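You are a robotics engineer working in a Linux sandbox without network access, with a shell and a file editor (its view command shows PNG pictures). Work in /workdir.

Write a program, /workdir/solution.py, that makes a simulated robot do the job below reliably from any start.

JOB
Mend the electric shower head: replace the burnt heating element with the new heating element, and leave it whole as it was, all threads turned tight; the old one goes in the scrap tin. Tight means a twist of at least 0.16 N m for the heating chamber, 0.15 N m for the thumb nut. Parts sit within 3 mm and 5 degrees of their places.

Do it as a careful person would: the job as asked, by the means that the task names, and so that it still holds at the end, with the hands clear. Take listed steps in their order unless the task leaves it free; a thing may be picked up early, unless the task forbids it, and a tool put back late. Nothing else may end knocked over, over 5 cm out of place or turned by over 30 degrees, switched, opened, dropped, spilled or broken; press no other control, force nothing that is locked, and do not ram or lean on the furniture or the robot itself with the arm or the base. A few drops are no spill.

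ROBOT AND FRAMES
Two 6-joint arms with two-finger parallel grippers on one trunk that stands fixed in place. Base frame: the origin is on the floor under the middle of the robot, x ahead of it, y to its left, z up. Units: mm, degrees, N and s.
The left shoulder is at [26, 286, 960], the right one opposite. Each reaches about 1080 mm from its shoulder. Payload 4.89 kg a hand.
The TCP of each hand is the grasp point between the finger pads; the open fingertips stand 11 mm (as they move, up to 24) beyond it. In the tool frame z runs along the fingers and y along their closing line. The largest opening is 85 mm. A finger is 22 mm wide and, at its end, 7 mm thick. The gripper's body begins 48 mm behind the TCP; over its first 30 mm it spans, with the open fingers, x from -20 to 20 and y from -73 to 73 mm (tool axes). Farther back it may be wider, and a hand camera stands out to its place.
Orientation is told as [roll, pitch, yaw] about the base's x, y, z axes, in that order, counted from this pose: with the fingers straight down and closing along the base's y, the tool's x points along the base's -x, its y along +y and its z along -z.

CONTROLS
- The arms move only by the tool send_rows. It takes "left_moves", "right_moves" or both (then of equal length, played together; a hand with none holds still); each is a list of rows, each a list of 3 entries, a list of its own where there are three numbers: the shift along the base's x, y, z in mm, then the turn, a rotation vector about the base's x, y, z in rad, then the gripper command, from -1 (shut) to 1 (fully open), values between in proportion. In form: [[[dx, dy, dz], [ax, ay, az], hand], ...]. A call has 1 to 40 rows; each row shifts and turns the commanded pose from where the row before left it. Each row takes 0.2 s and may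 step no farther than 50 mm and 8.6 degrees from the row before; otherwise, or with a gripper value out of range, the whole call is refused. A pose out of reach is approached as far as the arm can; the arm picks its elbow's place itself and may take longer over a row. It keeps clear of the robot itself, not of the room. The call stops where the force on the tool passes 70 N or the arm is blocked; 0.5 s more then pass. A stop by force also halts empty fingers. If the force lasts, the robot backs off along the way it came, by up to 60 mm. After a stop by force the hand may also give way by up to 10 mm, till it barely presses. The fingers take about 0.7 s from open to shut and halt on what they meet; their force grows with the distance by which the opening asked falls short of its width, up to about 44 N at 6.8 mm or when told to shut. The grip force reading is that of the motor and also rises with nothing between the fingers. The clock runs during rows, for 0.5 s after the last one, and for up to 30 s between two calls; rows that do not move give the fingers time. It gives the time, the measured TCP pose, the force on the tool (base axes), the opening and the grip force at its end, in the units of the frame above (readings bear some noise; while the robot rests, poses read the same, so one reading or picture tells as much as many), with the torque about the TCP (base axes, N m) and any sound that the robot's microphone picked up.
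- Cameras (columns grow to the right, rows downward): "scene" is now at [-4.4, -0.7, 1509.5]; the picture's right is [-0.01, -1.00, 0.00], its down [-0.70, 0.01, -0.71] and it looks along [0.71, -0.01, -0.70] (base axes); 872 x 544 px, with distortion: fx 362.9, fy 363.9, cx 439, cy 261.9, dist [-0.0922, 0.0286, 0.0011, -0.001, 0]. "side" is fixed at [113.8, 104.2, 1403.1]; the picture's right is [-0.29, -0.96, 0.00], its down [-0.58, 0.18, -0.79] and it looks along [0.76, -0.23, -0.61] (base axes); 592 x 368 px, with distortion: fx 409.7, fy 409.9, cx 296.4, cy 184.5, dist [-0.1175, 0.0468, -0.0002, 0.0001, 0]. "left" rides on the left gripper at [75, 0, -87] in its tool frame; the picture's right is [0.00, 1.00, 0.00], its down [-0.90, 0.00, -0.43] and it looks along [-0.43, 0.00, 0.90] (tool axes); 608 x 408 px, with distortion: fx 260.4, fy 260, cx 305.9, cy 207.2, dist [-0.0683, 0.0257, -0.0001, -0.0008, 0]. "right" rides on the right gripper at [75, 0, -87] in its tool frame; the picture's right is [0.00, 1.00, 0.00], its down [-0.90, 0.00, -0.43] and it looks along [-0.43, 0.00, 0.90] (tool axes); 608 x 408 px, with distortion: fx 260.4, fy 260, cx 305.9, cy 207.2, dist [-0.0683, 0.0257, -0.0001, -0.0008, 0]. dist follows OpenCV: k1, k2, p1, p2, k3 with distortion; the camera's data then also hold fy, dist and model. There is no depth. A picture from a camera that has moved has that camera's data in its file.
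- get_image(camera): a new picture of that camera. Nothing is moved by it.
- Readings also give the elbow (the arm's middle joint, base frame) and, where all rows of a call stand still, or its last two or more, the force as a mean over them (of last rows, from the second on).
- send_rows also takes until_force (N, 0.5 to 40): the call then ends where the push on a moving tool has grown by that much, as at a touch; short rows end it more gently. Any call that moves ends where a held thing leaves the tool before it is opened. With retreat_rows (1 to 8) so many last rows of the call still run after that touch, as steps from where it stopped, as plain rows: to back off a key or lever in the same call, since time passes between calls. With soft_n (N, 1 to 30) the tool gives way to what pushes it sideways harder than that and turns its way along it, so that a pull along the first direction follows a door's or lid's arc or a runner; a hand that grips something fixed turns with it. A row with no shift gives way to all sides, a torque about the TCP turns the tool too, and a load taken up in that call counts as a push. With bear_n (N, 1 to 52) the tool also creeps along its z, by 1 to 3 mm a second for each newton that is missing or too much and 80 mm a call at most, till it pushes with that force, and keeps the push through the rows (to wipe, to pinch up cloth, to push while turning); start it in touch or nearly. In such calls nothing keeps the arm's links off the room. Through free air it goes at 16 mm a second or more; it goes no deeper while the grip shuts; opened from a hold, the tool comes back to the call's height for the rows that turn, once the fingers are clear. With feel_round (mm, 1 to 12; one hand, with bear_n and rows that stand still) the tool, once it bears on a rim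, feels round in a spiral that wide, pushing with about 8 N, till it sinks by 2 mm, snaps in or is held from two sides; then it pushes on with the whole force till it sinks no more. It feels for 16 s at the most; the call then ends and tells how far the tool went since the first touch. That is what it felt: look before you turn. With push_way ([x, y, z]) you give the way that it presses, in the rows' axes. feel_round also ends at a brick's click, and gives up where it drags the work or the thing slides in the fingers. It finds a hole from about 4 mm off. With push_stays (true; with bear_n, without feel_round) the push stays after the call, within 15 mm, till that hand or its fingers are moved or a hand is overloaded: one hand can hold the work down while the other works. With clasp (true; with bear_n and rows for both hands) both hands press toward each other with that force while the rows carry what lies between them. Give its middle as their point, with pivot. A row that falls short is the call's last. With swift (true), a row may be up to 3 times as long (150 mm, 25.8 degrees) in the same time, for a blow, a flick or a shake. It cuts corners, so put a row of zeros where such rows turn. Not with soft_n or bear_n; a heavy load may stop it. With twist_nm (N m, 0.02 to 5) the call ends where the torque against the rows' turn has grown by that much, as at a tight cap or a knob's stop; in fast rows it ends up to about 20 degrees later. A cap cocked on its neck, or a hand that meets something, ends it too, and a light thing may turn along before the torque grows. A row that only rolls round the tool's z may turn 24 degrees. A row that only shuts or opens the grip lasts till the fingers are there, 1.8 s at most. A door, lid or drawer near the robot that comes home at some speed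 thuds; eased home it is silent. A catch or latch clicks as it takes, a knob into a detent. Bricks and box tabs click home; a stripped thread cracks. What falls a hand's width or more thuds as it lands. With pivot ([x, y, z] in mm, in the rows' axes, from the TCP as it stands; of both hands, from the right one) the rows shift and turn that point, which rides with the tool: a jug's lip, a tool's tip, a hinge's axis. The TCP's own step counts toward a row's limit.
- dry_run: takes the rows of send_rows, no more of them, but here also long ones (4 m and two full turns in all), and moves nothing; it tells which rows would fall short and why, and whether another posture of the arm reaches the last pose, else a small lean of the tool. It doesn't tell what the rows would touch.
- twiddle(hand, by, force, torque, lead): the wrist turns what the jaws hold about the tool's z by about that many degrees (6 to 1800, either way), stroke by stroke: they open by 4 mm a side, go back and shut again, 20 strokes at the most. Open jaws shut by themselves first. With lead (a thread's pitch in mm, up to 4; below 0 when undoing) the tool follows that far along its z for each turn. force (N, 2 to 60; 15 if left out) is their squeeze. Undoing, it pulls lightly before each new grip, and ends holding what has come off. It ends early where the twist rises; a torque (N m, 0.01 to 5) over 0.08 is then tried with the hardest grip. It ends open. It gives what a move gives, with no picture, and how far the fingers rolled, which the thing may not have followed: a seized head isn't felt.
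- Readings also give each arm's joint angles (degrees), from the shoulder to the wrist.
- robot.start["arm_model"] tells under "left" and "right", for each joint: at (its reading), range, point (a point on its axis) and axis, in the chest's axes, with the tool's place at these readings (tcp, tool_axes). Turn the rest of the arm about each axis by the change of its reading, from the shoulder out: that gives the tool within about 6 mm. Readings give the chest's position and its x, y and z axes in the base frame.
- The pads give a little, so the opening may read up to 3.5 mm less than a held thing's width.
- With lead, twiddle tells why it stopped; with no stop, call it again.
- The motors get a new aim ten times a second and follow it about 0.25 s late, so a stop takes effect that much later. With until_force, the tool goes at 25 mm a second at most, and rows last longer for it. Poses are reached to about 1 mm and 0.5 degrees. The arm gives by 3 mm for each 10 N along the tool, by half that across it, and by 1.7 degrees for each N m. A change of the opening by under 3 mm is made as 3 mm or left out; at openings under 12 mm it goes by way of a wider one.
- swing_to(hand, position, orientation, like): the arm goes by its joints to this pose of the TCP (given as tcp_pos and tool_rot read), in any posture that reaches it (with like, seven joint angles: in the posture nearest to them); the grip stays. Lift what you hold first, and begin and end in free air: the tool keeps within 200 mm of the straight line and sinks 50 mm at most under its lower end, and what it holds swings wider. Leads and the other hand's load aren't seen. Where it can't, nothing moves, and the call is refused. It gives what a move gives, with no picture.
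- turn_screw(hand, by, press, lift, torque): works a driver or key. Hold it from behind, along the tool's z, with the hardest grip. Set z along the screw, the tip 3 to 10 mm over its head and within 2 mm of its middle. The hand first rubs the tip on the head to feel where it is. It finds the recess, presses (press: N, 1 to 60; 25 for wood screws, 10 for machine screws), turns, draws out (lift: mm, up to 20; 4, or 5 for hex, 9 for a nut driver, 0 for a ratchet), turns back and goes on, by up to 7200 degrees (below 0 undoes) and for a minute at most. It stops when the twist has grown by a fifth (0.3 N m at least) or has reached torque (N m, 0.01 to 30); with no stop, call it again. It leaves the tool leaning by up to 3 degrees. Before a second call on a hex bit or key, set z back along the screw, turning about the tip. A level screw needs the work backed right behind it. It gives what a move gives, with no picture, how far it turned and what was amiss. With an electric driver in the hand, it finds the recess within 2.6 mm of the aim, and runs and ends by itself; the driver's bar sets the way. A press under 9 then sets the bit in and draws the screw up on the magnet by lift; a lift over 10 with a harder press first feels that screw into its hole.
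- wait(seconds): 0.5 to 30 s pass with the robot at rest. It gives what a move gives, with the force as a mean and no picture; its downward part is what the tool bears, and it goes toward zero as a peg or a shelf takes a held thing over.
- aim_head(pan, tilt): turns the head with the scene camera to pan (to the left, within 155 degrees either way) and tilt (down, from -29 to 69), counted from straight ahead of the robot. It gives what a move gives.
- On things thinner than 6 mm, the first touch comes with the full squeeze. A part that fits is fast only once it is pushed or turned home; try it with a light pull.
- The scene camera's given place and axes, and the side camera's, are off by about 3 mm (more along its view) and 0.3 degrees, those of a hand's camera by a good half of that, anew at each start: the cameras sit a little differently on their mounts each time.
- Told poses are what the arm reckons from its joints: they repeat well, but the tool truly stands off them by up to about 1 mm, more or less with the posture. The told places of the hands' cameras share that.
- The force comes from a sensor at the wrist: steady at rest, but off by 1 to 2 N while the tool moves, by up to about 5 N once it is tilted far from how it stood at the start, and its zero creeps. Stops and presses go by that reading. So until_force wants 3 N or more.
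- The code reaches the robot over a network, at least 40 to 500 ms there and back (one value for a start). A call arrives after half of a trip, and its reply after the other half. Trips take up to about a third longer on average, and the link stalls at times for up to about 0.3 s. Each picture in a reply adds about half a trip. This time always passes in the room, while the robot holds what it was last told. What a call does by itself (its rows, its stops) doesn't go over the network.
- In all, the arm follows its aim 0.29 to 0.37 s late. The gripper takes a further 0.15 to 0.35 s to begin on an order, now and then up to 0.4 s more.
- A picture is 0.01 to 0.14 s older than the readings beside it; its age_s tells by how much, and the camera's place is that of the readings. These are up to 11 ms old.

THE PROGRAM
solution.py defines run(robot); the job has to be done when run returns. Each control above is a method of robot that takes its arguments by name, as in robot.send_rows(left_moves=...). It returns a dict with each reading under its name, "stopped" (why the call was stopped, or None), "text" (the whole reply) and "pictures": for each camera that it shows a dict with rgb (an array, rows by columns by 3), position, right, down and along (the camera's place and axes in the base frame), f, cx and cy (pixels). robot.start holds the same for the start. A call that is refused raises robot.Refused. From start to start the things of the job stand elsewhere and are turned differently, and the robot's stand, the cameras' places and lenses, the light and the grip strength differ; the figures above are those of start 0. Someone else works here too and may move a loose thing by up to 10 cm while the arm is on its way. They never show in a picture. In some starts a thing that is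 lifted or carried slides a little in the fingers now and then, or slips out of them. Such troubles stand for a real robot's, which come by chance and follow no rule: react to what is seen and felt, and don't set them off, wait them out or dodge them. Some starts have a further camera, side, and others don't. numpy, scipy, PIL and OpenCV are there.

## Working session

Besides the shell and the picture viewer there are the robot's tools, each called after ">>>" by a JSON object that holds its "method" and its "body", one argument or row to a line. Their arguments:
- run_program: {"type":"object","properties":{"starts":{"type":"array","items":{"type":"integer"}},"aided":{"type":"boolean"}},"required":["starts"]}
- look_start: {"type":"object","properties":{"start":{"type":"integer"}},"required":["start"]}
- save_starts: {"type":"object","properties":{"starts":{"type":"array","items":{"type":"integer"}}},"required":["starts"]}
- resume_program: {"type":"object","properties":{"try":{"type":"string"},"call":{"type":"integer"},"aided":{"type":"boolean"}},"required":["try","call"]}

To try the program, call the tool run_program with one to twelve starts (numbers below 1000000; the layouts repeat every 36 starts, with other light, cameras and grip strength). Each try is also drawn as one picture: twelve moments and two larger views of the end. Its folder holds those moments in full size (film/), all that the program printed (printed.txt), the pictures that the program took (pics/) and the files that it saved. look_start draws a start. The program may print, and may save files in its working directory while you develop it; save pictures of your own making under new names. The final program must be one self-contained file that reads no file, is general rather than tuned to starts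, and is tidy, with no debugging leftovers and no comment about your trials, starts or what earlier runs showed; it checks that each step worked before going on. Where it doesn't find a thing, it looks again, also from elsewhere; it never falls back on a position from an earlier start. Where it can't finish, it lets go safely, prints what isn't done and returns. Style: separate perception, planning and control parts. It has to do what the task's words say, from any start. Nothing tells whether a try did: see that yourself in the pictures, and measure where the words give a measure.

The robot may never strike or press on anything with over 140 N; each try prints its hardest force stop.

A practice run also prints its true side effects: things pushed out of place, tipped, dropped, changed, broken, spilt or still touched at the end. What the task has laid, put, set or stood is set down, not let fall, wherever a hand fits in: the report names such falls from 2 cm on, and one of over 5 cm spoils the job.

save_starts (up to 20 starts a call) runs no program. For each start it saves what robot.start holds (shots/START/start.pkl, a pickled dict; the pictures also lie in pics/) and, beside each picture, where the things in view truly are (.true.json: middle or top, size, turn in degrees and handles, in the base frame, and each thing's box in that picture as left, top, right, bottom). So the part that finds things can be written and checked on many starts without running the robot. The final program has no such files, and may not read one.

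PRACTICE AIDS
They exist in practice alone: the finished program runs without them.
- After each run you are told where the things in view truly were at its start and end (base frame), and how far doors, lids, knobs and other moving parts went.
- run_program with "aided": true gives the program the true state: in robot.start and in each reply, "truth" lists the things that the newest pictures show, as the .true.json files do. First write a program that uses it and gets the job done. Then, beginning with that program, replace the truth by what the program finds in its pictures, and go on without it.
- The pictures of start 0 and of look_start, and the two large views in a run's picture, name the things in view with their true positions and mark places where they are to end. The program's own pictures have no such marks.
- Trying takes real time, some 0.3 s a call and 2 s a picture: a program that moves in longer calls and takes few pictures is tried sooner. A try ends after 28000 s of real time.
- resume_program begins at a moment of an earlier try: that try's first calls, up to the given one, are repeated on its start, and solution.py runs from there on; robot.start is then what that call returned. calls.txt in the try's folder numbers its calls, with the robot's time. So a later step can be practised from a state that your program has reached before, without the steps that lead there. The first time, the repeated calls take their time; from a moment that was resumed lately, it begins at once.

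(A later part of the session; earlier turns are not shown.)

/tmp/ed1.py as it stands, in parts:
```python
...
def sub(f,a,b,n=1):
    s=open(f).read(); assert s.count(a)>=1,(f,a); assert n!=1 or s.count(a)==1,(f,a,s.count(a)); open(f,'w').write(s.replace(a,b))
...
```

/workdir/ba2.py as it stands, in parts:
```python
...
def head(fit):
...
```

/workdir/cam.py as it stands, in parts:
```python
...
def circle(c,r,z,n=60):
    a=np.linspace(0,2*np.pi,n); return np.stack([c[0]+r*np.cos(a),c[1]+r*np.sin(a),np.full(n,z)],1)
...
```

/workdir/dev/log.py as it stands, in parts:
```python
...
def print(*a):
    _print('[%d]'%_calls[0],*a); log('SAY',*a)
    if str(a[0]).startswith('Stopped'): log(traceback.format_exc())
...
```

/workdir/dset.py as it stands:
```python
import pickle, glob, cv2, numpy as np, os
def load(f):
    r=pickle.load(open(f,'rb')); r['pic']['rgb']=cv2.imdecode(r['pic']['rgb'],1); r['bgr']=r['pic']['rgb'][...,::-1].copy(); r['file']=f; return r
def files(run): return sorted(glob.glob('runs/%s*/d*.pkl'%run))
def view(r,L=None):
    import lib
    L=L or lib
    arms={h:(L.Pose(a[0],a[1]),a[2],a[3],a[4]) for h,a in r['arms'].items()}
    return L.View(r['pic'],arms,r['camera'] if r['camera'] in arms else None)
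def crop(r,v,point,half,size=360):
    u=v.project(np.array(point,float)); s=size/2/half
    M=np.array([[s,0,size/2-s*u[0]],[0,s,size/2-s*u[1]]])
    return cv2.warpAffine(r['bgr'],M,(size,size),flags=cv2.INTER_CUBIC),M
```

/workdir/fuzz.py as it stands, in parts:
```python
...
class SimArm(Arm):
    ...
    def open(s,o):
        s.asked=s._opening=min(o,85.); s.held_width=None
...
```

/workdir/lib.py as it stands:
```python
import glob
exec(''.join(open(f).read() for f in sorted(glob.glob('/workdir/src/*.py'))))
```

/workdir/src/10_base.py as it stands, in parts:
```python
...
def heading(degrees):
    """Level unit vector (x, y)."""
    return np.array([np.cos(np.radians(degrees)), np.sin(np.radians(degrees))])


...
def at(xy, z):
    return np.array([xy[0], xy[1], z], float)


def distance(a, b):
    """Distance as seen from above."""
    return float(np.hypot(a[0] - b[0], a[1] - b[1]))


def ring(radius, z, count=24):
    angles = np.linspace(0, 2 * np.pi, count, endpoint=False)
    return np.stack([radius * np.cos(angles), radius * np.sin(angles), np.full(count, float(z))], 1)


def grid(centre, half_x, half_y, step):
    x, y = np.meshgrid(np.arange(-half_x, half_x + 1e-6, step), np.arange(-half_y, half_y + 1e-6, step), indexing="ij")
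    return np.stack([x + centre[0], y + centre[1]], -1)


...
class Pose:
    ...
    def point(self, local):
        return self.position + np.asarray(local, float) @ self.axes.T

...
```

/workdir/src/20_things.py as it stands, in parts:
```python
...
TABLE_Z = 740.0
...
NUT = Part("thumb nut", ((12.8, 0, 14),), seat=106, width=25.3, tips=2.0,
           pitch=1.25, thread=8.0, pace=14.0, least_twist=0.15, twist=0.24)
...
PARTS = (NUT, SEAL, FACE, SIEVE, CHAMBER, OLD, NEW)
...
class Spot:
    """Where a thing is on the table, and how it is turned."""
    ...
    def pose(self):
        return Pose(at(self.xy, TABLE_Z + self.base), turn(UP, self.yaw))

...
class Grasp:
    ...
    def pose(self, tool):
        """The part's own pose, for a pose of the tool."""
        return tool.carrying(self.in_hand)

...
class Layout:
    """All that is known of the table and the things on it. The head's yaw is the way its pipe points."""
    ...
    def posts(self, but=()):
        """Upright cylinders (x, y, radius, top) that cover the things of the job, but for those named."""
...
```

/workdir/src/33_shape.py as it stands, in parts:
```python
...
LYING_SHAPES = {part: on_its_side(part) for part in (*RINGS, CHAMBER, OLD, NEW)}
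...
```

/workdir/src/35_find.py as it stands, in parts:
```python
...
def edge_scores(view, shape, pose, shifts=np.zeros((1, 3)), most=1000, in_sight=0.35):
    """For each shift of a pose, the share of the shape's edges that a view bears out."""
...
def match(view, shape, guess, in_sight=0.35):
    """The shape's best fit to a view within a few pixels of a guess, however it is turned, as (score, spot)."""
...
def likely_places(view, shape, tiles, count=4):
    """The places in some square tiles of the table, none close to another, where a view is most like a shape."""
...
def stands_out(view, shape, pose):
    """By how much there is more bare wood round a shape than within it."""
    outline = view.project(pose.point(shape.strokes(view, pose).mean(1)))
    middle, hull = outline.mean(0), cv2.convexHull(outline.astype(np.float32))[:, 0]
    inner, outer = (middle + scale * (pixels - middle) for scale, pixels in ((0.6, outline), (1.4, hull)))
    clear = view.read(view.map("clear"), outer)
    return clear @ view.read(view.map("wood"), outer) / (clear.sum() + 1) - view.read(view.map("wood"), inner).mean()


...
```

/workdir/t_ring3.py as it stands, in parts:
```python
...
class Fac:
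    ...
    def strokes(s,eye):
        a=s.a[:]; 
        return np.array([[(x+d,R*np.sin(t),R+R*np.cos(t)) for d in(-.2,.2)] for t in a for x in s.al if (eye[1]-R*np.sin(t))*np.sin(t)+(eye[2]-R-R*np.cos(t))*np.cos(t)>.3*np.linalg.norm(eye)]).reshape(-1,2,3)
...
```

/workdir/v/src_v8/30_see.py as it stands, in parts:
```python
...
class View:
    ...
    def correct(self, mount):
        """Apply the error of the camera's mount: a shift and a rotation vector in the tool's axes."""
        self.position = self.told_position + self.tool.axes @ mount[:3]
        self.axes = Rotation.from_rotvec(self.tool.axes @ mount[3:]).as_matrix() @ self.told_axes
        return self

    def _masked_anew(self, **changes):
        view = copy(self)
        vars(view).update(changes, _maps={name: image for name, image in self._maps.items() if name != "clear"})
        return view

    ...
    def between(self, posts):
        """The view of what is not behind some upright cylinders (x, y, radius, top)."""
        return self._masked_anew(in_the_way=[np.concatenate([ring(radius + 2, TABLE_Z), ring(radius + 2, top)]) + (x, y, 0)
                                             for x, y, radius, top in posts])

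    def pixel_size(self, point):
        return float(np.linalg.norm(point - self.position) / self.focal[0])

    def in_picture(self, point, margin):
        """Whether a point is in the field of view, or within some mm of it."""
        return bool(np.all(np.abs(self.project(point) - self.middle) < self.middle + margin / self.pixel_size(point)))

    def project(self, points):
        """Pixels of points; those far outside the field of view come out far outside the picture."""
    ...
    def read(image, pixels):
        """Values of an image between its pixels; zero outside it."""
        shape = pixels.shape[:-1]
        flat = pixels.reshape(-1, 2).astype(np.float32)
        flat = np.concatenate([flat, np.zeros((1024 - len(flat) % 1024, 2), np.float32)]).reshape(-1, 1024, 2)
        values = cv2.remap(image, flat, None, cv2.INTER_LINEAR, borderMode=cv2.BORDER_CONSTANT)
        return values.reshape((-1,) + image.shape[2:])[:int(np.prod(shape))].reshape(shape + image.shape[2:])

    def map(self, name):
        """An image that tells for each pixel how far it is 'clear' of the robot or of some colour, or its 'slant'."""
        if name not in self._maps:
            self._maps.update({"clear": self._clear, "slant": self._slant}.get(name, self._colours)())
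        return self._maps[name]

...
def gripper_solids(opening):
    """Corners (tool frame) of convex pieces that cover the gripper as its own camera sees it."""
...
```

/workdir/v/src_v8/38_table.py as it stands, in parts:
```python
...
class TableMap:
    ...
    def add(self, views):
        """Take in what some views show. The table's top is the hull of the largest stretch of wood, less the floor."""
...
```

View /workdir/v/a.png

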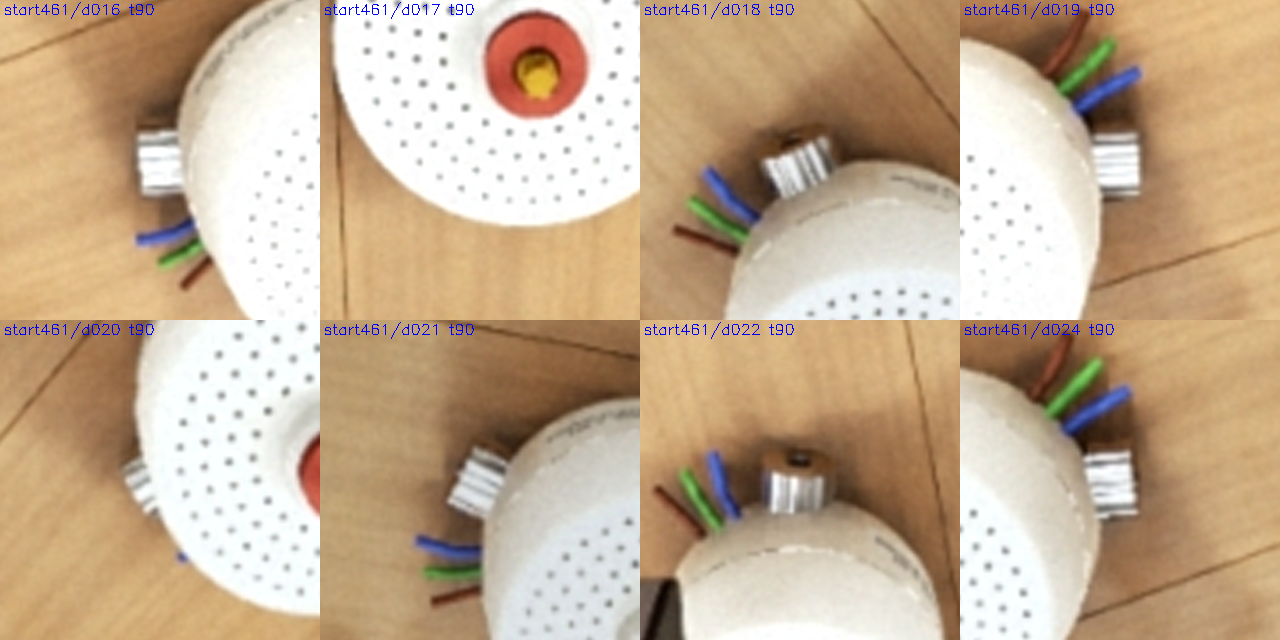

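```bash
cd /workdir && cat > t_wedge.py <<'EOF'
import dset,glob,sys
from lib import *
P={p.name:p for p in PARTS}
for n in range(16,27):
    r=dset.load('runs/030_start461/d%03d.pkl'%n); t=r['truth'].get(NUT.name)
    v=dset.view(r).correct(r['mount']); xy=np.array([802.,-63.])
    L=Layout(None,Spot(*r['head']),Spot(*r['block']),Spot(*r['tin']),[P[n] for n in r['fitted']],{})
    w=v.between(L.posts()); shape=LYING_SHAPES[NUT]; true=Spot(xy,117.,90)
    out=[]
    for p in likely_places(w,shape,[xy],4):
        s,spot=match(w,shape,Spot(p),0.6); out.append((round(float(s),2),round(distance(spot.xy,xy)),round(float(stands_out(w,shape,spot.pose)),2)))
    st=true.pose.point(shape.strokes(w,true.pose)).mean(1)
    print(n,'true: clear %.2f score masked %.2f %.2f unmasked %.2f stands %.2f'%(w.read(w.map('clear'),w.project(st)).mean(),edge_scores(w,shape,true.pose,in_sight=.6)[0],edge_scores(w,shape,true.pose,in_sight=.35)[0],match(v,shape,true,.6)[0],stands_out(w,shape,true.pose)),out)
EOF
python3 t_wedge.py
```

```text
16 true: clear 0.42 score masked 0.38 0.54 unmasked 0.46 stands 0.93 [(0.51, 7, 0.79), (0.2, 24, -0.02), (0.26, 19, 0.04), (0.41, 1, 0.93)]
17 true: clear 0.00 score masked 0.00 0.00 unmasked 0.19 stands 0.00 [(0.25, 37, 0.04), (0.13, 30, 0.11), (0.13, 27, 0.08)]
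18 true: clear 0.31 score masked 0.36 0.61 unmasked 0.42 stands 0.82 [(0.32, 0, 0.82), (0.17, 11, 0.51), (0.17, 10, 0.6), (0.26, 44, -0.03)]
19 true: clear 0.46 score masked 0.42 0.55 unmasked 0.45 stands 0.94 [(0.43, 1, 0.94), (0.35, 15, 0.25), (0.24, 6, 0.49), (0.31, 3, 0.94)]
20 true: clear 0.04 score masked -0.01 -0.02 unmasked 0.25 stands 0.94 [(0.25, 4, 0.91), (0.21, 19, -0.04), (0.26, 42, -0.03), (0.2, 7, 0.8)]
21 true: clear 0.42 score masked 0.37 0.52 unmasked 0.45 stands 0.94 [(0.39, 7, 0.78), (0.22, 24, -0.05), (0.36, 9, 0.73), (0.2, 17, -0.12)]
22 true: clear 0.15 score masked 0.16 0.28 unmasked 0.36 stands 0.78 [(0.24, 7, 0.58), (0.14, 10, 0.26), (0.24, 42, -0.03), (0.24, 27, -0.03)]
23 true: clear 0.00 score masked 0.00 0.00 unmasked 0.17 stands 0.78 [(0.23, 33, 0.13), (0.17, 19, 0.51), (0.1, 21, 0.36), (0.09, 29, -0.03)]
24 true: clear 0.50 score masked 0.41 0.49 unmasked 0.49 stands 0.95 [(0.46, 4, 0.85), (0.22, 13, 0.47), (0.22, 32, -0.11), (0.29, 6, 0.9)]
25 true: clear 0.18 score masked 0.15 0.26 unmasked 0.41 stands 0.81 [(0.11, 10, 0.59), (0.29, 20, -0.03), (0.25, 14, 0.19), (0.13, 46, -0.02)]
26 true: clear 0.00 score masked -0.00 -0.00 unmasked 0.17 stands 0.94 [(0.31, 42, -0.03), (0.22, 6, 0.88), (0.09, 13, 0.48), (0.15, 22, -0.03)]
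```

```bash
cd /workdir && cat > t_fpn.py <<'EOF'
import os; os.environ['OMP_NUM_THREADS']=os.environ['OPENBLAS_NUM_THREADS']='1'
import dset,glob,sys,random,pickle
from lib import *
P={p.name:p for p in PARTS}; half=int(sys.argv[1]); out=[]
runs=sorted(glob.glob('runs/02[5679]_*')+glob.glob('runs/030_*'))[half::2]
for run in runs:
    rs=[dset.load(f) for f in sorted(glob.glob(run+'/d0[01]*.pkl'))]
    rs=[r for r in rs if r['camera']=='right' and r['tin'] and not r['held']]
    final=[r for r in rs if 'survey' not in r['where']]
    if not final: continue
    f0=final[0]; pick=[r for r in rs if 'seek_thing' in r['where'] or 'measure' in r['where']][::2]
    for r in pick:
        v=dset.view(r).correct(f0['mount'])
        L=Layout(None,Spot(*f0['head']),Spot(*f0['block']),Spot(*f0['tin']))
        w=v.between(L.posts()); tiles=grid(v.tool.position[:2]+30*heading(v.tool.yaw),180,180,60).reshape(-1,2)
        tiles=tiles[np.linalg.norm(tiles-tiles.mean(0),axis=1)<200]
        shape=LYING_SHAPES[NUT]
        for p in likely_places(w,shape,tiles,4):
            s,spot=match(w,shape,Spot(p),0.6); so=stands_out(w,shape,spot.pose)
            near=min(r['truth'].values(),key=lambda t:distance(t.get('centre',t.get('top')),spot.xy),default=None)
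            out.append((float(s),float(so),r['file'],spot.xy,spot.yaw,near and near['name'],near and distance(near.get('centre',near.get('top')),spot.xy)))
pickle.dump(out,open('/tmp/fpn%d.pkl'%half,'wb'))
EOF
(timeout 560 python3 t_fpn.py 0 & timeout 560 python3 t_fpn.py 1; wait); python3 - <<'EOF'
import pickle,numpy as np
o=pickle.load(open('/tmp/fpn0.pkl','rb'))+pickle.load(open('/tmp/fpn1.pkl','rb'))
print(len(o),len({x[2] for x in o}))
for so in(.5,.6,.7,.8):
    print(so,[(t,len({x[2] for x in o if x[0]>t and x[1]>so})) for t in(.25,.3,.35,.4,.48)])
for x in sorted([x for x in o if x[0]>.3 and x[1]>.55],key=lambda x:-x[0])[:25]: print('%.2f %.2f'%x[:2],x[2][5:],x[3].round(),x[5],x[6] and round(x[6]))
EOF
```

```text
684 171
0.5 [(0.25, 51), (0.3, 49), (0.35, 46), (0.4, 36), (0.48, 21)]
0.6 [(0.25, 24), (0.3, 24), (0.35, 24), (0.4, 19), (0.48, 10)]
0.7 [(0.25, 17), (0.3, 17), (0.35, 15), (0.4, 14), (0.48, 5)]
0.8 [(0.25, 7), (0.3, 7), (0.35, 6), (0.4, 6), (0.48, 3)]
0.67 0.63 025_start321/d010.pkl [778. 127.] new heating element 199
0.59 0.75 029_start460/d010.pkl [1047.  -36.] leaflet 189
0.58 0.69 026_start410/d010.pkl [1066. -152.] scrap tin 89
0.57 0.59 027_start449/d010.pkl [789. 116.] new heating element 180
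0.57 0.62 025_start315/d010.pkl [ 633. -673.] scrap tin 145
0.54 0.56 025_start318/d012.pkl [638. 347.] woven napkin 132
0.54 0.90 027_start441/d010.pkl [723. 174.] new heating element 100
0.53 0.90 029_start441/d010.pkl [724. 170.] new heating element 102
0.53 0.88 027_start441/d010.pkl [723. 184.] new heating element 98
0.53 0.89 027_start441/d010.pkl [723. 199.] new heating element 97
0.52 0.59 030_start522/d010.pkl [ 965. -175.] shower body 181
0.52 0.86 029_start441/d010.pkl [724. 198.] new heating element 98
0.52 0.87 029_start441/d010.pkl [724. 183.] new heating element 99
0.52 0.56 029_start442/d010.pkl [947.  -9.] leaflet 144
0.52 0.89 027_start441/d010.pkl [722. 150.] new heating element 108
0.51 0.90 029_start441/d010.pkl [723. 154.] new heating element 107
0.50 0.56 029_start465/d010.pkl [988. -15.] scrap tin 147
0.50 0.64 026_start426/d008.pkl [ 983. -168.] scrap tin 67
0.49 0.73 027_start446/d010.pkl [ 756. -298.] shower body 125
0.49 0.68 027_start446/d010.pkl [ 723. -265.] shower body 130
0.49 0.68 029_start449/d010.pkl [789. 111.] new heating element 180
0.48 0.86 027_start441/d008.pkl [1000.    8.] scrap tin 150
0.46 0.77 026_start410/d010.pkl [ 724. -265.] shower body 129
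0.45 0.81 027_start441/d012.pkl [643. 410.] woven napkin 141
0.45 0.82 029_start441/d008.pkl [998.   7.] scrap tin 150
```

```bash
cd /workdir && cat > t_fpv.py <<'EOF'
import pickle,numpy as np,dset,cv2
from lib import *
o=pickle.load(open('/tmp/fpn0.pkl','rb'))+pickle.load(open('/tmp/fpn1.pkl','rb'))
seen=set(); ims=[]
for x in sorted([x for x in o if x[0]>.35 and x[1]>.5],key=lambda x:-x[0]):
    if x[2] in seen: continue
    seen.add(x[2]); r=dset.load(x[2]); v=dset.view(r); im,M=dset.crop(r,v,at(x[3],752),50,200)
    cv2.circle(im,(100,100),22,(0,0,255),1); cv2.putText(im,'%s %.2f %.2f'%(x[2][14:22],x[0],x[1]),(3,14),0,.45,(255,0,0),1); ims.append(im)
ims=ims[:30]
while len(ims)%6: ims.append(ims[0]*0)
cv2.imwrite('v/a.png',np.vstack([np.hstack(ims[i:i+6]) for i in range(0,len(ims),6)]))
EOF
python3 t_fpv.py
```

```text
(no output)
```

View /workdir/v/a.png

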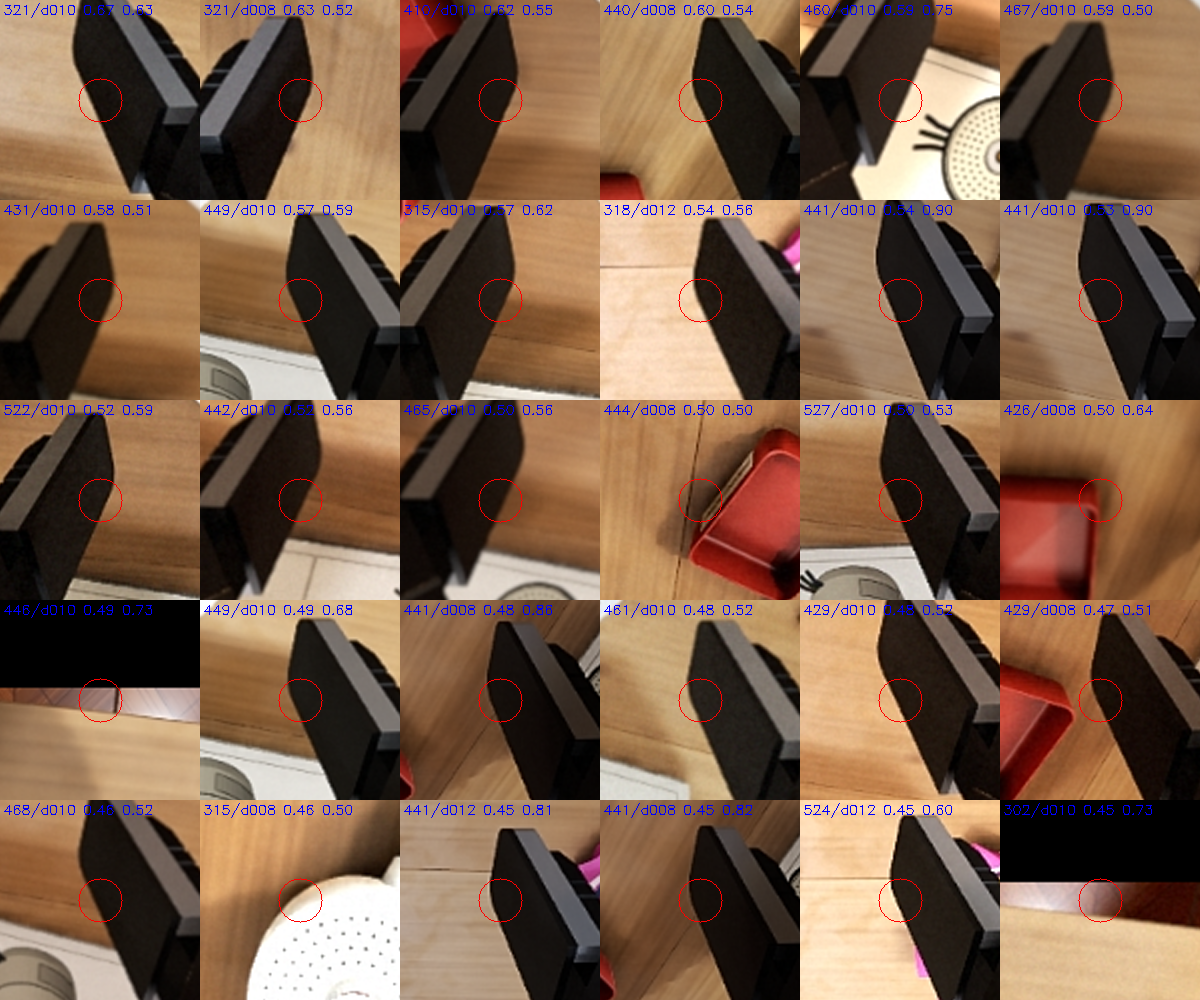

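```bash
cd /workdir && cat > t_mask.py <<'EOF'
import dset,cv2,numpy as np
from lib import *
ims=[]
for f in ('025_start321/d010','029_start441/d010','030_start461/d016','030_start521/d044'):
    r=dset.load('runs/%s.pkl'%f); v=dset.view(r).correct(r['mount']); c=v.map('clear')
    im=cv2.resize(r['bgr'],None,fx=2,fy=2,interpolation=cv2.INTER_CUBIC); cs,_=cv2.findContours(cv2.resize(c,None,fx=2,fy=2,interpolation=0).astype(np.uint8),cv2.RETR_LIST,1)
    cv2.drawContours(im,cs,-1,(0,255,0),1); ims.append(im[330:])
cv2.imwrite('v/a.png',np.vstack(ims[::2]+ims[3:]))
EOF
python3 t_mask.py
```

```text
(no output)
```

View /workdir/v/a.png

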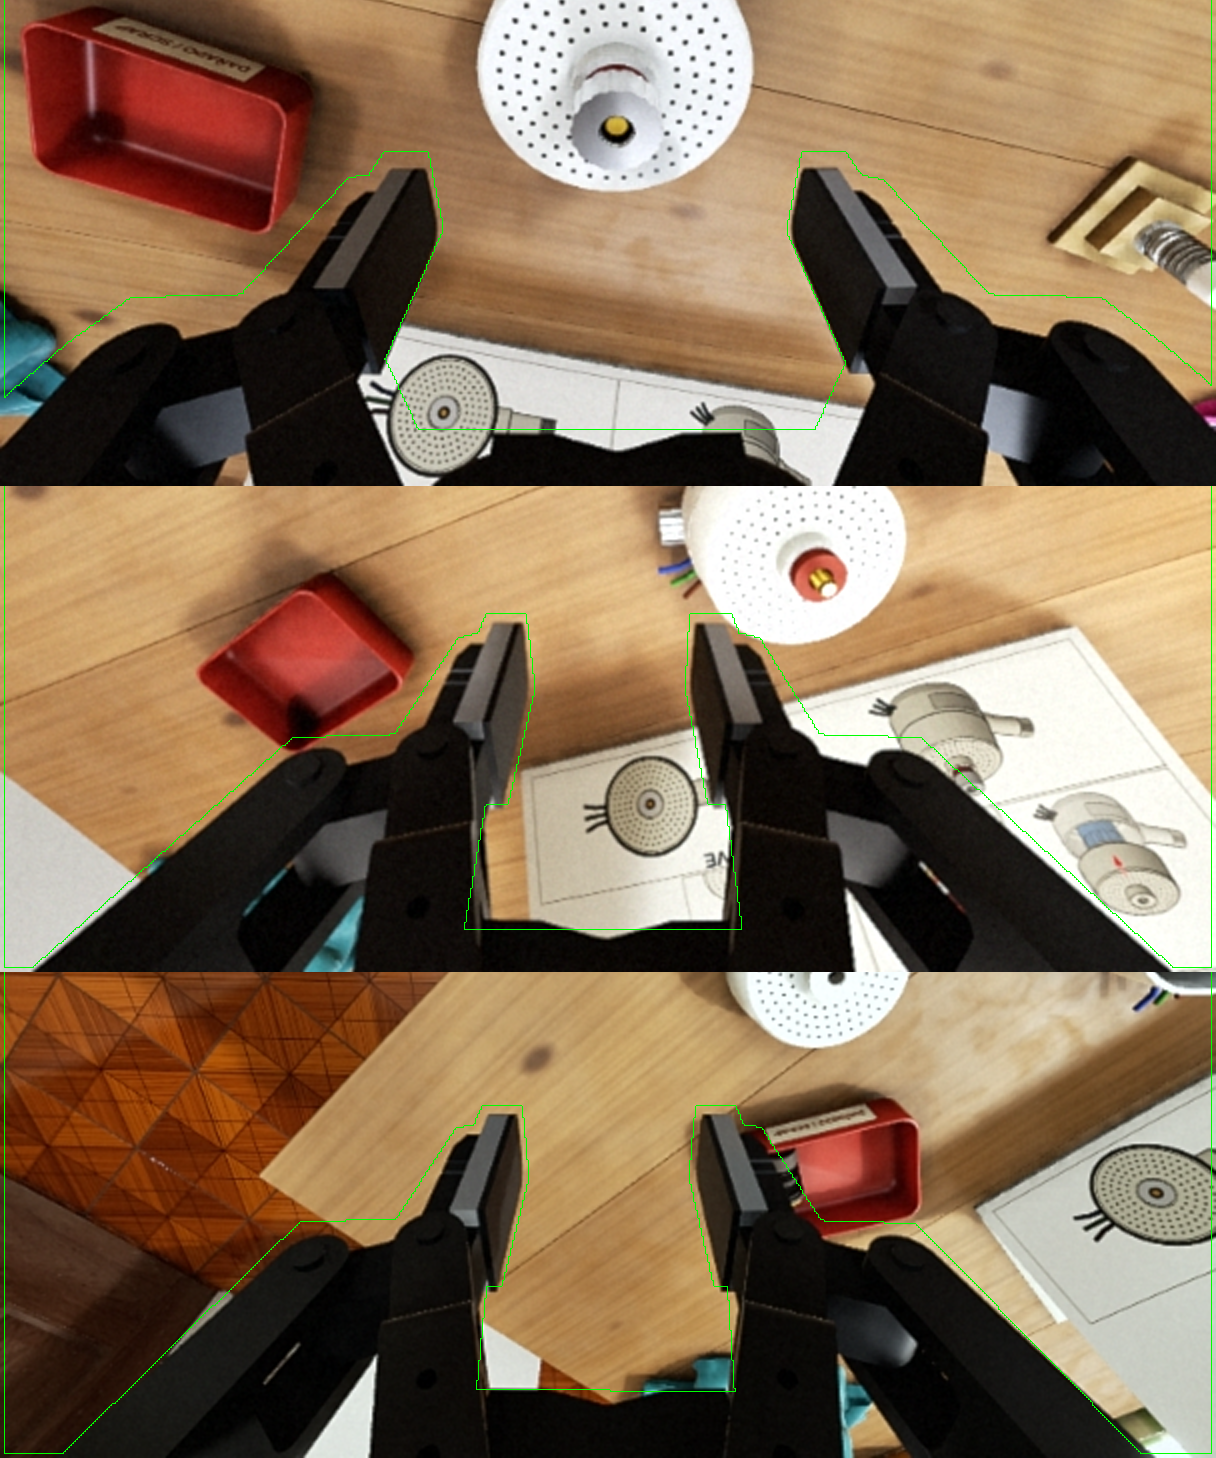

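```bash
cd /workdir && cp -r src v/src_v9 && cat /tmp/ed1.py && cat > /tmp/e.py <<'EOF'
exec(open('/tmp/ed1.py').read())
sub('src/30_see.py','''        """The view of what is not behind some upright cylinders (x, y, radius, top)."""
        return self._masked_anew(in_the_way=[np.concatenate([ring(radius + 2, TABLE_Z), ring(radius + 2, top)]) + (x, y, 0)
                                             for x, y, radius, top in posts])
''','''        """The view of what is neither behind some upright cylinders (x, y, radius, top) nor in the fingers' blur."""
        solids = [np.concatenate([ring(radius, TABLE_Z), ring(radius, top)]) + (x, y, 0) for x, y, radius, top in posts]
        fingers = [self.tool.point(corners) for corners in gripper_solids(self.arms[self.hand][1] - 5)]
        return self._masked_anew(in_the_way=solids + fingers)
''')
sub('src/35_find.py','''    inner, outer = (middle + scale * (pixels - middle) for scale, pixels in ((0.6, outline), (1.4, hull)))
    clear = view.read(view.map("clear"), outer)
    return clear @ view.read(view.map("wood"), outer) / (clear.sum() + 1) - view.read(view.map("wood"), inner).mean()
''','''
    def share(pixels, of_wood):
        clear, wood = view.read(view.map("clear"), pixels), view.read(view.map("wood"), pixels)
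        return clear @ (wood if of_wood else 1 - wood) / max(clear.sum(), 0.3 * len(pixels))

    return share(middle + 1.4 * (hull - middle), True) + share(middle + 0.6 * (outline - middle), False) - 1
''')
EOF
python3 /tmp/e.py; python3 t_wedge.py | cut -c1-200
(timeout 500 python3 t_fpn.py 0 & timeout 500 python3 t_fpn.py 1; wait); cat > t_fps.py <<'EOF'
import pickle,numpy as np
o=pickle.load(open('/tmp/fpn0.pkl','rb'))+pickle.load(open('/tmp/fpn1.pkl','rb'))
print(len(o),len({x[2] for x in o}))
for so in(.5,.6,.7,.8):
    print(so,[(t,len({x[2] for x in o if x[0]>t and x[1]>so})) for t in(.25,.3,.35,.4,.48)])
EOF
python3 t_fps.py; sed -i 's/x\[0\]>.35 and/x[0]>.25 and/' t_fpv.py; python3 t_fpv.py
```

```text
import re
def sub(f,a,b,n=1):
    s=open(f).read(); assert s.count(a)>=1,(f,a); assert n!=1 or s.count(a)==1,(f,a,s.count(a)); open(f,'w').write(s.replace(a,b))
def between(f,a,b,new):
    s=open(f).read(); i=s.index(a); j=s.index(b,i); open(f,'w').write(s[:i]+new+s[j:])
16 true: clear 0.51 score masked 0.45 0.53 unmasked 0.46 stands 0.99 [(0.56, 6, 0.84), (0.49, 1, 0.99), (0.29, 18, 0.03), (0.2, 24, 0.0)]
17 true: clear 0.00 score masked 0.00 0.00 unmasked 0.19 stands -1.00 [(0.22, 37, 0.0), (0.12, 31, 0.0), (0.13, 27, 0.0)]
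18 true: clear 0.45 score masked 0.41 0.55 unmasked 0.42 stands 0.72 [(0.41, 0, 0.71), (0.28, 10, 0.54), (0.19, 23, -0.03), (0.26, 44, 0.0)]
19 true: clear 0.54 score masked 0.51 0.57 unmasked 0.45 stands 1.00 [(0.53, 1, 1.0), (0.49, 15, 0.31), (0.49, 0, 1.0), (0.16, 14, -0.24)]
20 true: clear 0.22 score masked 0.14 0.23 unmasked 0.25 stands 0.00 [(0.38, 19, 0.0), (0.2, 1, 0.0), (0.22, 15, -0.06), (0.26, 42, 0.0)]
21 true: clear 0.51 score masked 0.43 0.51 unmasked 0.45 stands 1.00 [(0.45, 6, 0.8), (0.22, 24, -0.03), (0.44, 1, 1.0), (0.24, 8, 0.59)]
22 true: clear 0.26 score masked 0.20 0.34 unmasked 0.36 stands 0.19 [(0.37, 8, 0.33), (0.25, 27, -0.03), (0.23, 42, 0.0), (0.24, 30, 0.0)]
23 true: clear 0.00 score masked 0.00 0.00 unmasked 0.17 stands -0.16 [(0.21, 33, 0.0), (0.14, 21, -0.09), (0.15, 20, 0.0), (0.12, 33, 0.0)]
24 true: clear 0.55 score masked 0.47 0.51 unmasked 0.49 stands 1.00 [(0.52, 6, 0.77), (0.49, 1, 1.0), (0.42, 17, 0.17), (0.22, 37, -0.02)]
25 true: clear 0.37 score masked 0.39 0.64 unmasked 0.41 stands 0.56 [(0.39, 0, 0.56), (0.23, 20, 0.0), (0.27, 10, 0.12), (0.13, 46, 0.0)]
26 true: clear 0.21 score masked 0.12 0.21 unmasked 0.17 stands 0.00 [(0.21, 5, 0.0), (0.31, 42, 0.0), (0.17, 19, 0.0), (0.12, 14, -0.11)]
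684 171
0.5 [(0.25, 22), (0.3, 22), (0.35, 21), (0.4, 12), (0.48, 3)]
0.6 [(0.25, 19), (0.3, 19), (0.35, 19), (0.4, 11), (0.48, 3)]
0.7 [(0.25, 13), (0.3, 13), (0.35, 13), (0.4, 8), (0.48, 3)]
0.8 [(0.25, 3), (0.3, 3), (0.35, 2), (0.4, 2), (0.48, 2)]
```

View /workdir/v/a.png

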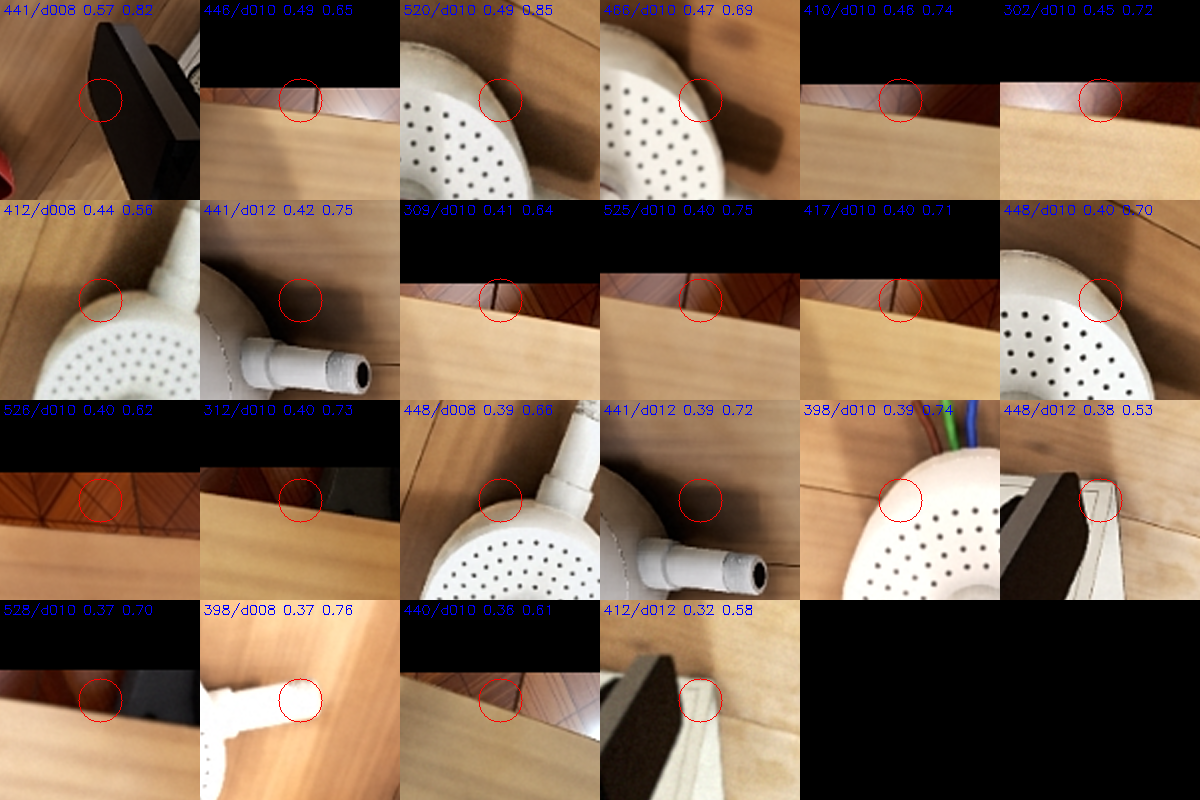

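```bash
cd /workdir && cat > t_wedge2.py <<'EOF'
import dset,glob,sys
from lib import *
P={p.name:p for p in PARTS}
for f in sorted(glob.glob('runs/02[79]_start441/d0*.pkl')+glob.glob('runs/029_start46[0-8]/d*.pkl')+glob.glob('runs/030_start46[2-6]/d*.pkl')):
    r=dset.load(f); t=r['truth'].get(NUT.name)
    if r['camera']!='right' or not t or t.get('tilt')!=90 or t['centre'][2]>756 or r['held']: continue
    if not any(k in r['where'] for k in('seek','hover')) or 'nut' not in r['where']: continue
    v=dset.view(r).correct(r['mount']); xy=np.array(t['centre'][:2])
    if not v.in_picture(at(xy,750),-10): continue
    L=Layout(None,Spot(*r['head']),Spot(*r['block']),Spot(*r['tin']),[P[n] for n in r['fitted']],{})
    shape=LYING_SHAPES[NUT]; w=v if 'hover' in r['where'] else v.between(L.posts())
    out=[]
    for p in likely_places(w,shape,[xy],4) if 'hover' not in r['where'] else [xy]:
        s,spot=match(w,shape,Spot(p),0.6 if 'hover' not in r['where'] else .35); out.append((round(float(s),2),round(distance(spot.xy,xy)),round(float(stands_out(w,shape,spot.pose)),2)))
    print(f[5:-4],r['where'].split('/')[-1],'px %.1f'%v.pixel_size(at(xy,750)),'head %.0f'%distance(xy,L.head.xy),[o for o in out if o[1]<10])
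EOF
python3 t_wedge2.py | cut -c1-160
```

```text
027_start441/d019 seek px 1.6 head 182 []
027_start441/d020 seek px 1.2 head 182 [(0.45, 4, 0.85), (0.33, 8, 0.76)]
027_start441/d021 seek px 1.5 head 182 [(0.32, 6, 0.56), (0.24, 4, 0.84)]
027_start441/d022 seek px 1.2 head 182 [(0.61, 8, 0.75)]
027_start441/d023 seek px 1.4 head 182 [(0.45, 3, 0.9), (0.32, 9, 0.55)]
027_start441/d024 seek px 1.6 head 182 [(0.36, 4, 0.67)]
027_start441/d025 seek px 1.8 head 182 [(0.4, 2, 0.83), (0.4, 4, 0.79)]
027_start441/d026 seek px 1.4 head 182 [(0.24, 6, 0.06)]
027_start441/d027 seek px 1.9 head 182 [(0.39, 4, 0.86)]
027_start441/d028 seek px 1.4 head 182 [(0.42, 4, 0.77)]
027_start441/d030 seek px 2.5 head 182 [(0.49, 4, 0.82), (0.29, 7, 0.93)]
027_start441/d031 seek px 1.9 head 182 [(0.41, 4, 0.16)]
029_start441/d018 seek px 1.6 head 200 [(0.22, 9, 0.14)]
029_start441/d020 seek px 1.6 head 200 []
029_start441/d021 find px 1.3 head 200 [(0.48, 4, 0.89)]
029_start441/d022 find px 1.3 head 200 [(0.29, 3, 0.27)]
029_start441/d023 find px 1.3 head 200 [(0.41, 5, 0.62)]
029_start441/d024 find px 1.4 head 200 [(0.49, 3, 0.65)]
029_start441/d025 seek px 1.3 head 200 [(0.6, 4, 0.54)]
029_start441/d026 find px 1.3 head 200 [(0.31, 7, 0.67), (0.27, 9, 0.57)]
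029_start441/d027 find px 1.3 head 200 [(0.4, 2, 0.71)]
029_start441/d028 seek px 1.4 head 200 [(0.41, 9, 0.42), (0.28, 9, 0.33)]
029_start441/d029 find px 2.0 head 200 [(0.12, 5, -0.19)]
029_start441/d031 find px 1.9 head 200 []
029_start441/d032 find px 1.6 head 200 []
029_start441/d033 seek px 1.6 head 200 []
029_start441/d034 seek px 1.8 head 200 []
029_start441/d035 find px 2.0 head 200 []
029_start441/d036 find px 1.5 head 200 []
029_start441/d037 seek px 1.4 head 200 [(0.29, 3, 0.36)]
029_start441/d038 seek px 1.9 head 200 [(0.22, 4, -0.02)]
029_start441/d039 find px 1.4 head 200 [(0.45, 6, 0.66)]
029_start441/d040 find px 1.2 head 200 [(0.48, 3, 0.92)]
029_start441/d041 find px 1.4 head 200 []
029_start441/d042 find px 1.3 head 200 [(0.41, 3, 0.67), (0.14, 9, 0.37)]
029_start441/d043 seek px 1.3 head 200 [(0.54, 3, 0.65), (0.24, 8, 0.1)]
029_start441/d046 seek px 1.8 head 200 [(0.53, 2, 0.33), (0.27, 9, 0.18)]
029_start460/d061 hover px 0.6 head 142 [(0.47, 1, 0.58)]
029_start460/d062 seek px 1.2 head 142 [(0.5, 9, 0.72), (0.46, 3, 0.95)]
029_start460/d063 find px 1.2 head 142 [(0.52, 0, 0.71)]
029_start460/d064 hover px 0.6 head 142 [(0.56, 0, 0.56)]
029_start461/d062 hover px 0.6 head 207 [(0.5, 1, 0.58)]
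029_start464/d054 seek px 1.2 head 155 [(0.49, 2, 0.92), (0.31, 7, 0.69), (0.41, 2, 1.0)]
029_start464/d055 find px 1.2 head 155 [(0.5, 1, 0.82)]
029_start464/d056 hover px 0.6 head 155 [(0.61, 1, 0.5)]
029_start464/d070 hover px 0.6 head 201 [(0.54, 1, 0.64)]
029_start464/d071 hover px 0.6 head 201 [(0.52, 1, 0.54)]
029_start465/d064 seek px 1.2 head 155 [(0.53, 1, 0.89)]
029_start465/d065 find px 1.2 head 155 [(0.5, 0, 1.0), (0.48, 3, 0.86), (0.32, 4, 0.85)]
029_start465/d066 find px 1.2 head 155 [(0.48, 0, 0.85)]
029_start465/d067 find px 1.2 head 155 [(0.49, 0, 0.95)]
029_start465/d068 find px 1.2 head 155 [(0.49, 4, 0.83)]
029_start465/d069 find px 1.2 head 155 [(0.54, 0, 0.84)]
029_start465/d070 hover px 0.6 head 155 [(0.53, 1, 0.58)]
029_start465/d081 hover px 0.6 head 214 [(0.53, 1, 0.56)]
029_start467/d070 seek px 1.2 head 151 [(0.48, 7, 0.79), (0.41, 7, 0.59)]
029_start467/d071 find px 1.2 head 151 [(0.53, 1, 0.84)]
029_start467/d072 find px 1.2 head 151 [(0.47, 2, 0.8)]
029_start467/d073 hover px 0.6 head 151 [(0.53, 0, 0.67)]
029_start468/d063 seek px 1.2 head 157 [(0.58, 4, 0.85), (0.39, 5, 0.88)]
029_start468/d064 find px 1.2 head 157 [(0.45, 1, 0.78), (0.38, 6, 0.45)]
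029_start468/d065 find px 1.2 head 157 [(0.57, 1, 0.88), (0.31, 8, 0.49)]
029_start468/d066 hover px 0.6 head 157 [(0.5, 1, 0.57)]
030_start462/d054 hover px 0.6 head 163 [(0.5, 1, 0.47)]
030_start462/d065 hover px 0.6 head 171 [(0.59, 0, 0.57)]
030_start466/d054 seek px 1.2 head 149 [(0.55, 2, 0.98), (0.41, 9, 0.63)]
030_start466/d055 find px 1.2 head 149 [(0.55, 2, 0.94)]
030_start466/d056 hover px 0.6 head 149 [(0.59, 0, 0.6)]
030_start466/d067 hover px 0.6 head 158 [(0.5, 1, 0.55)]
```

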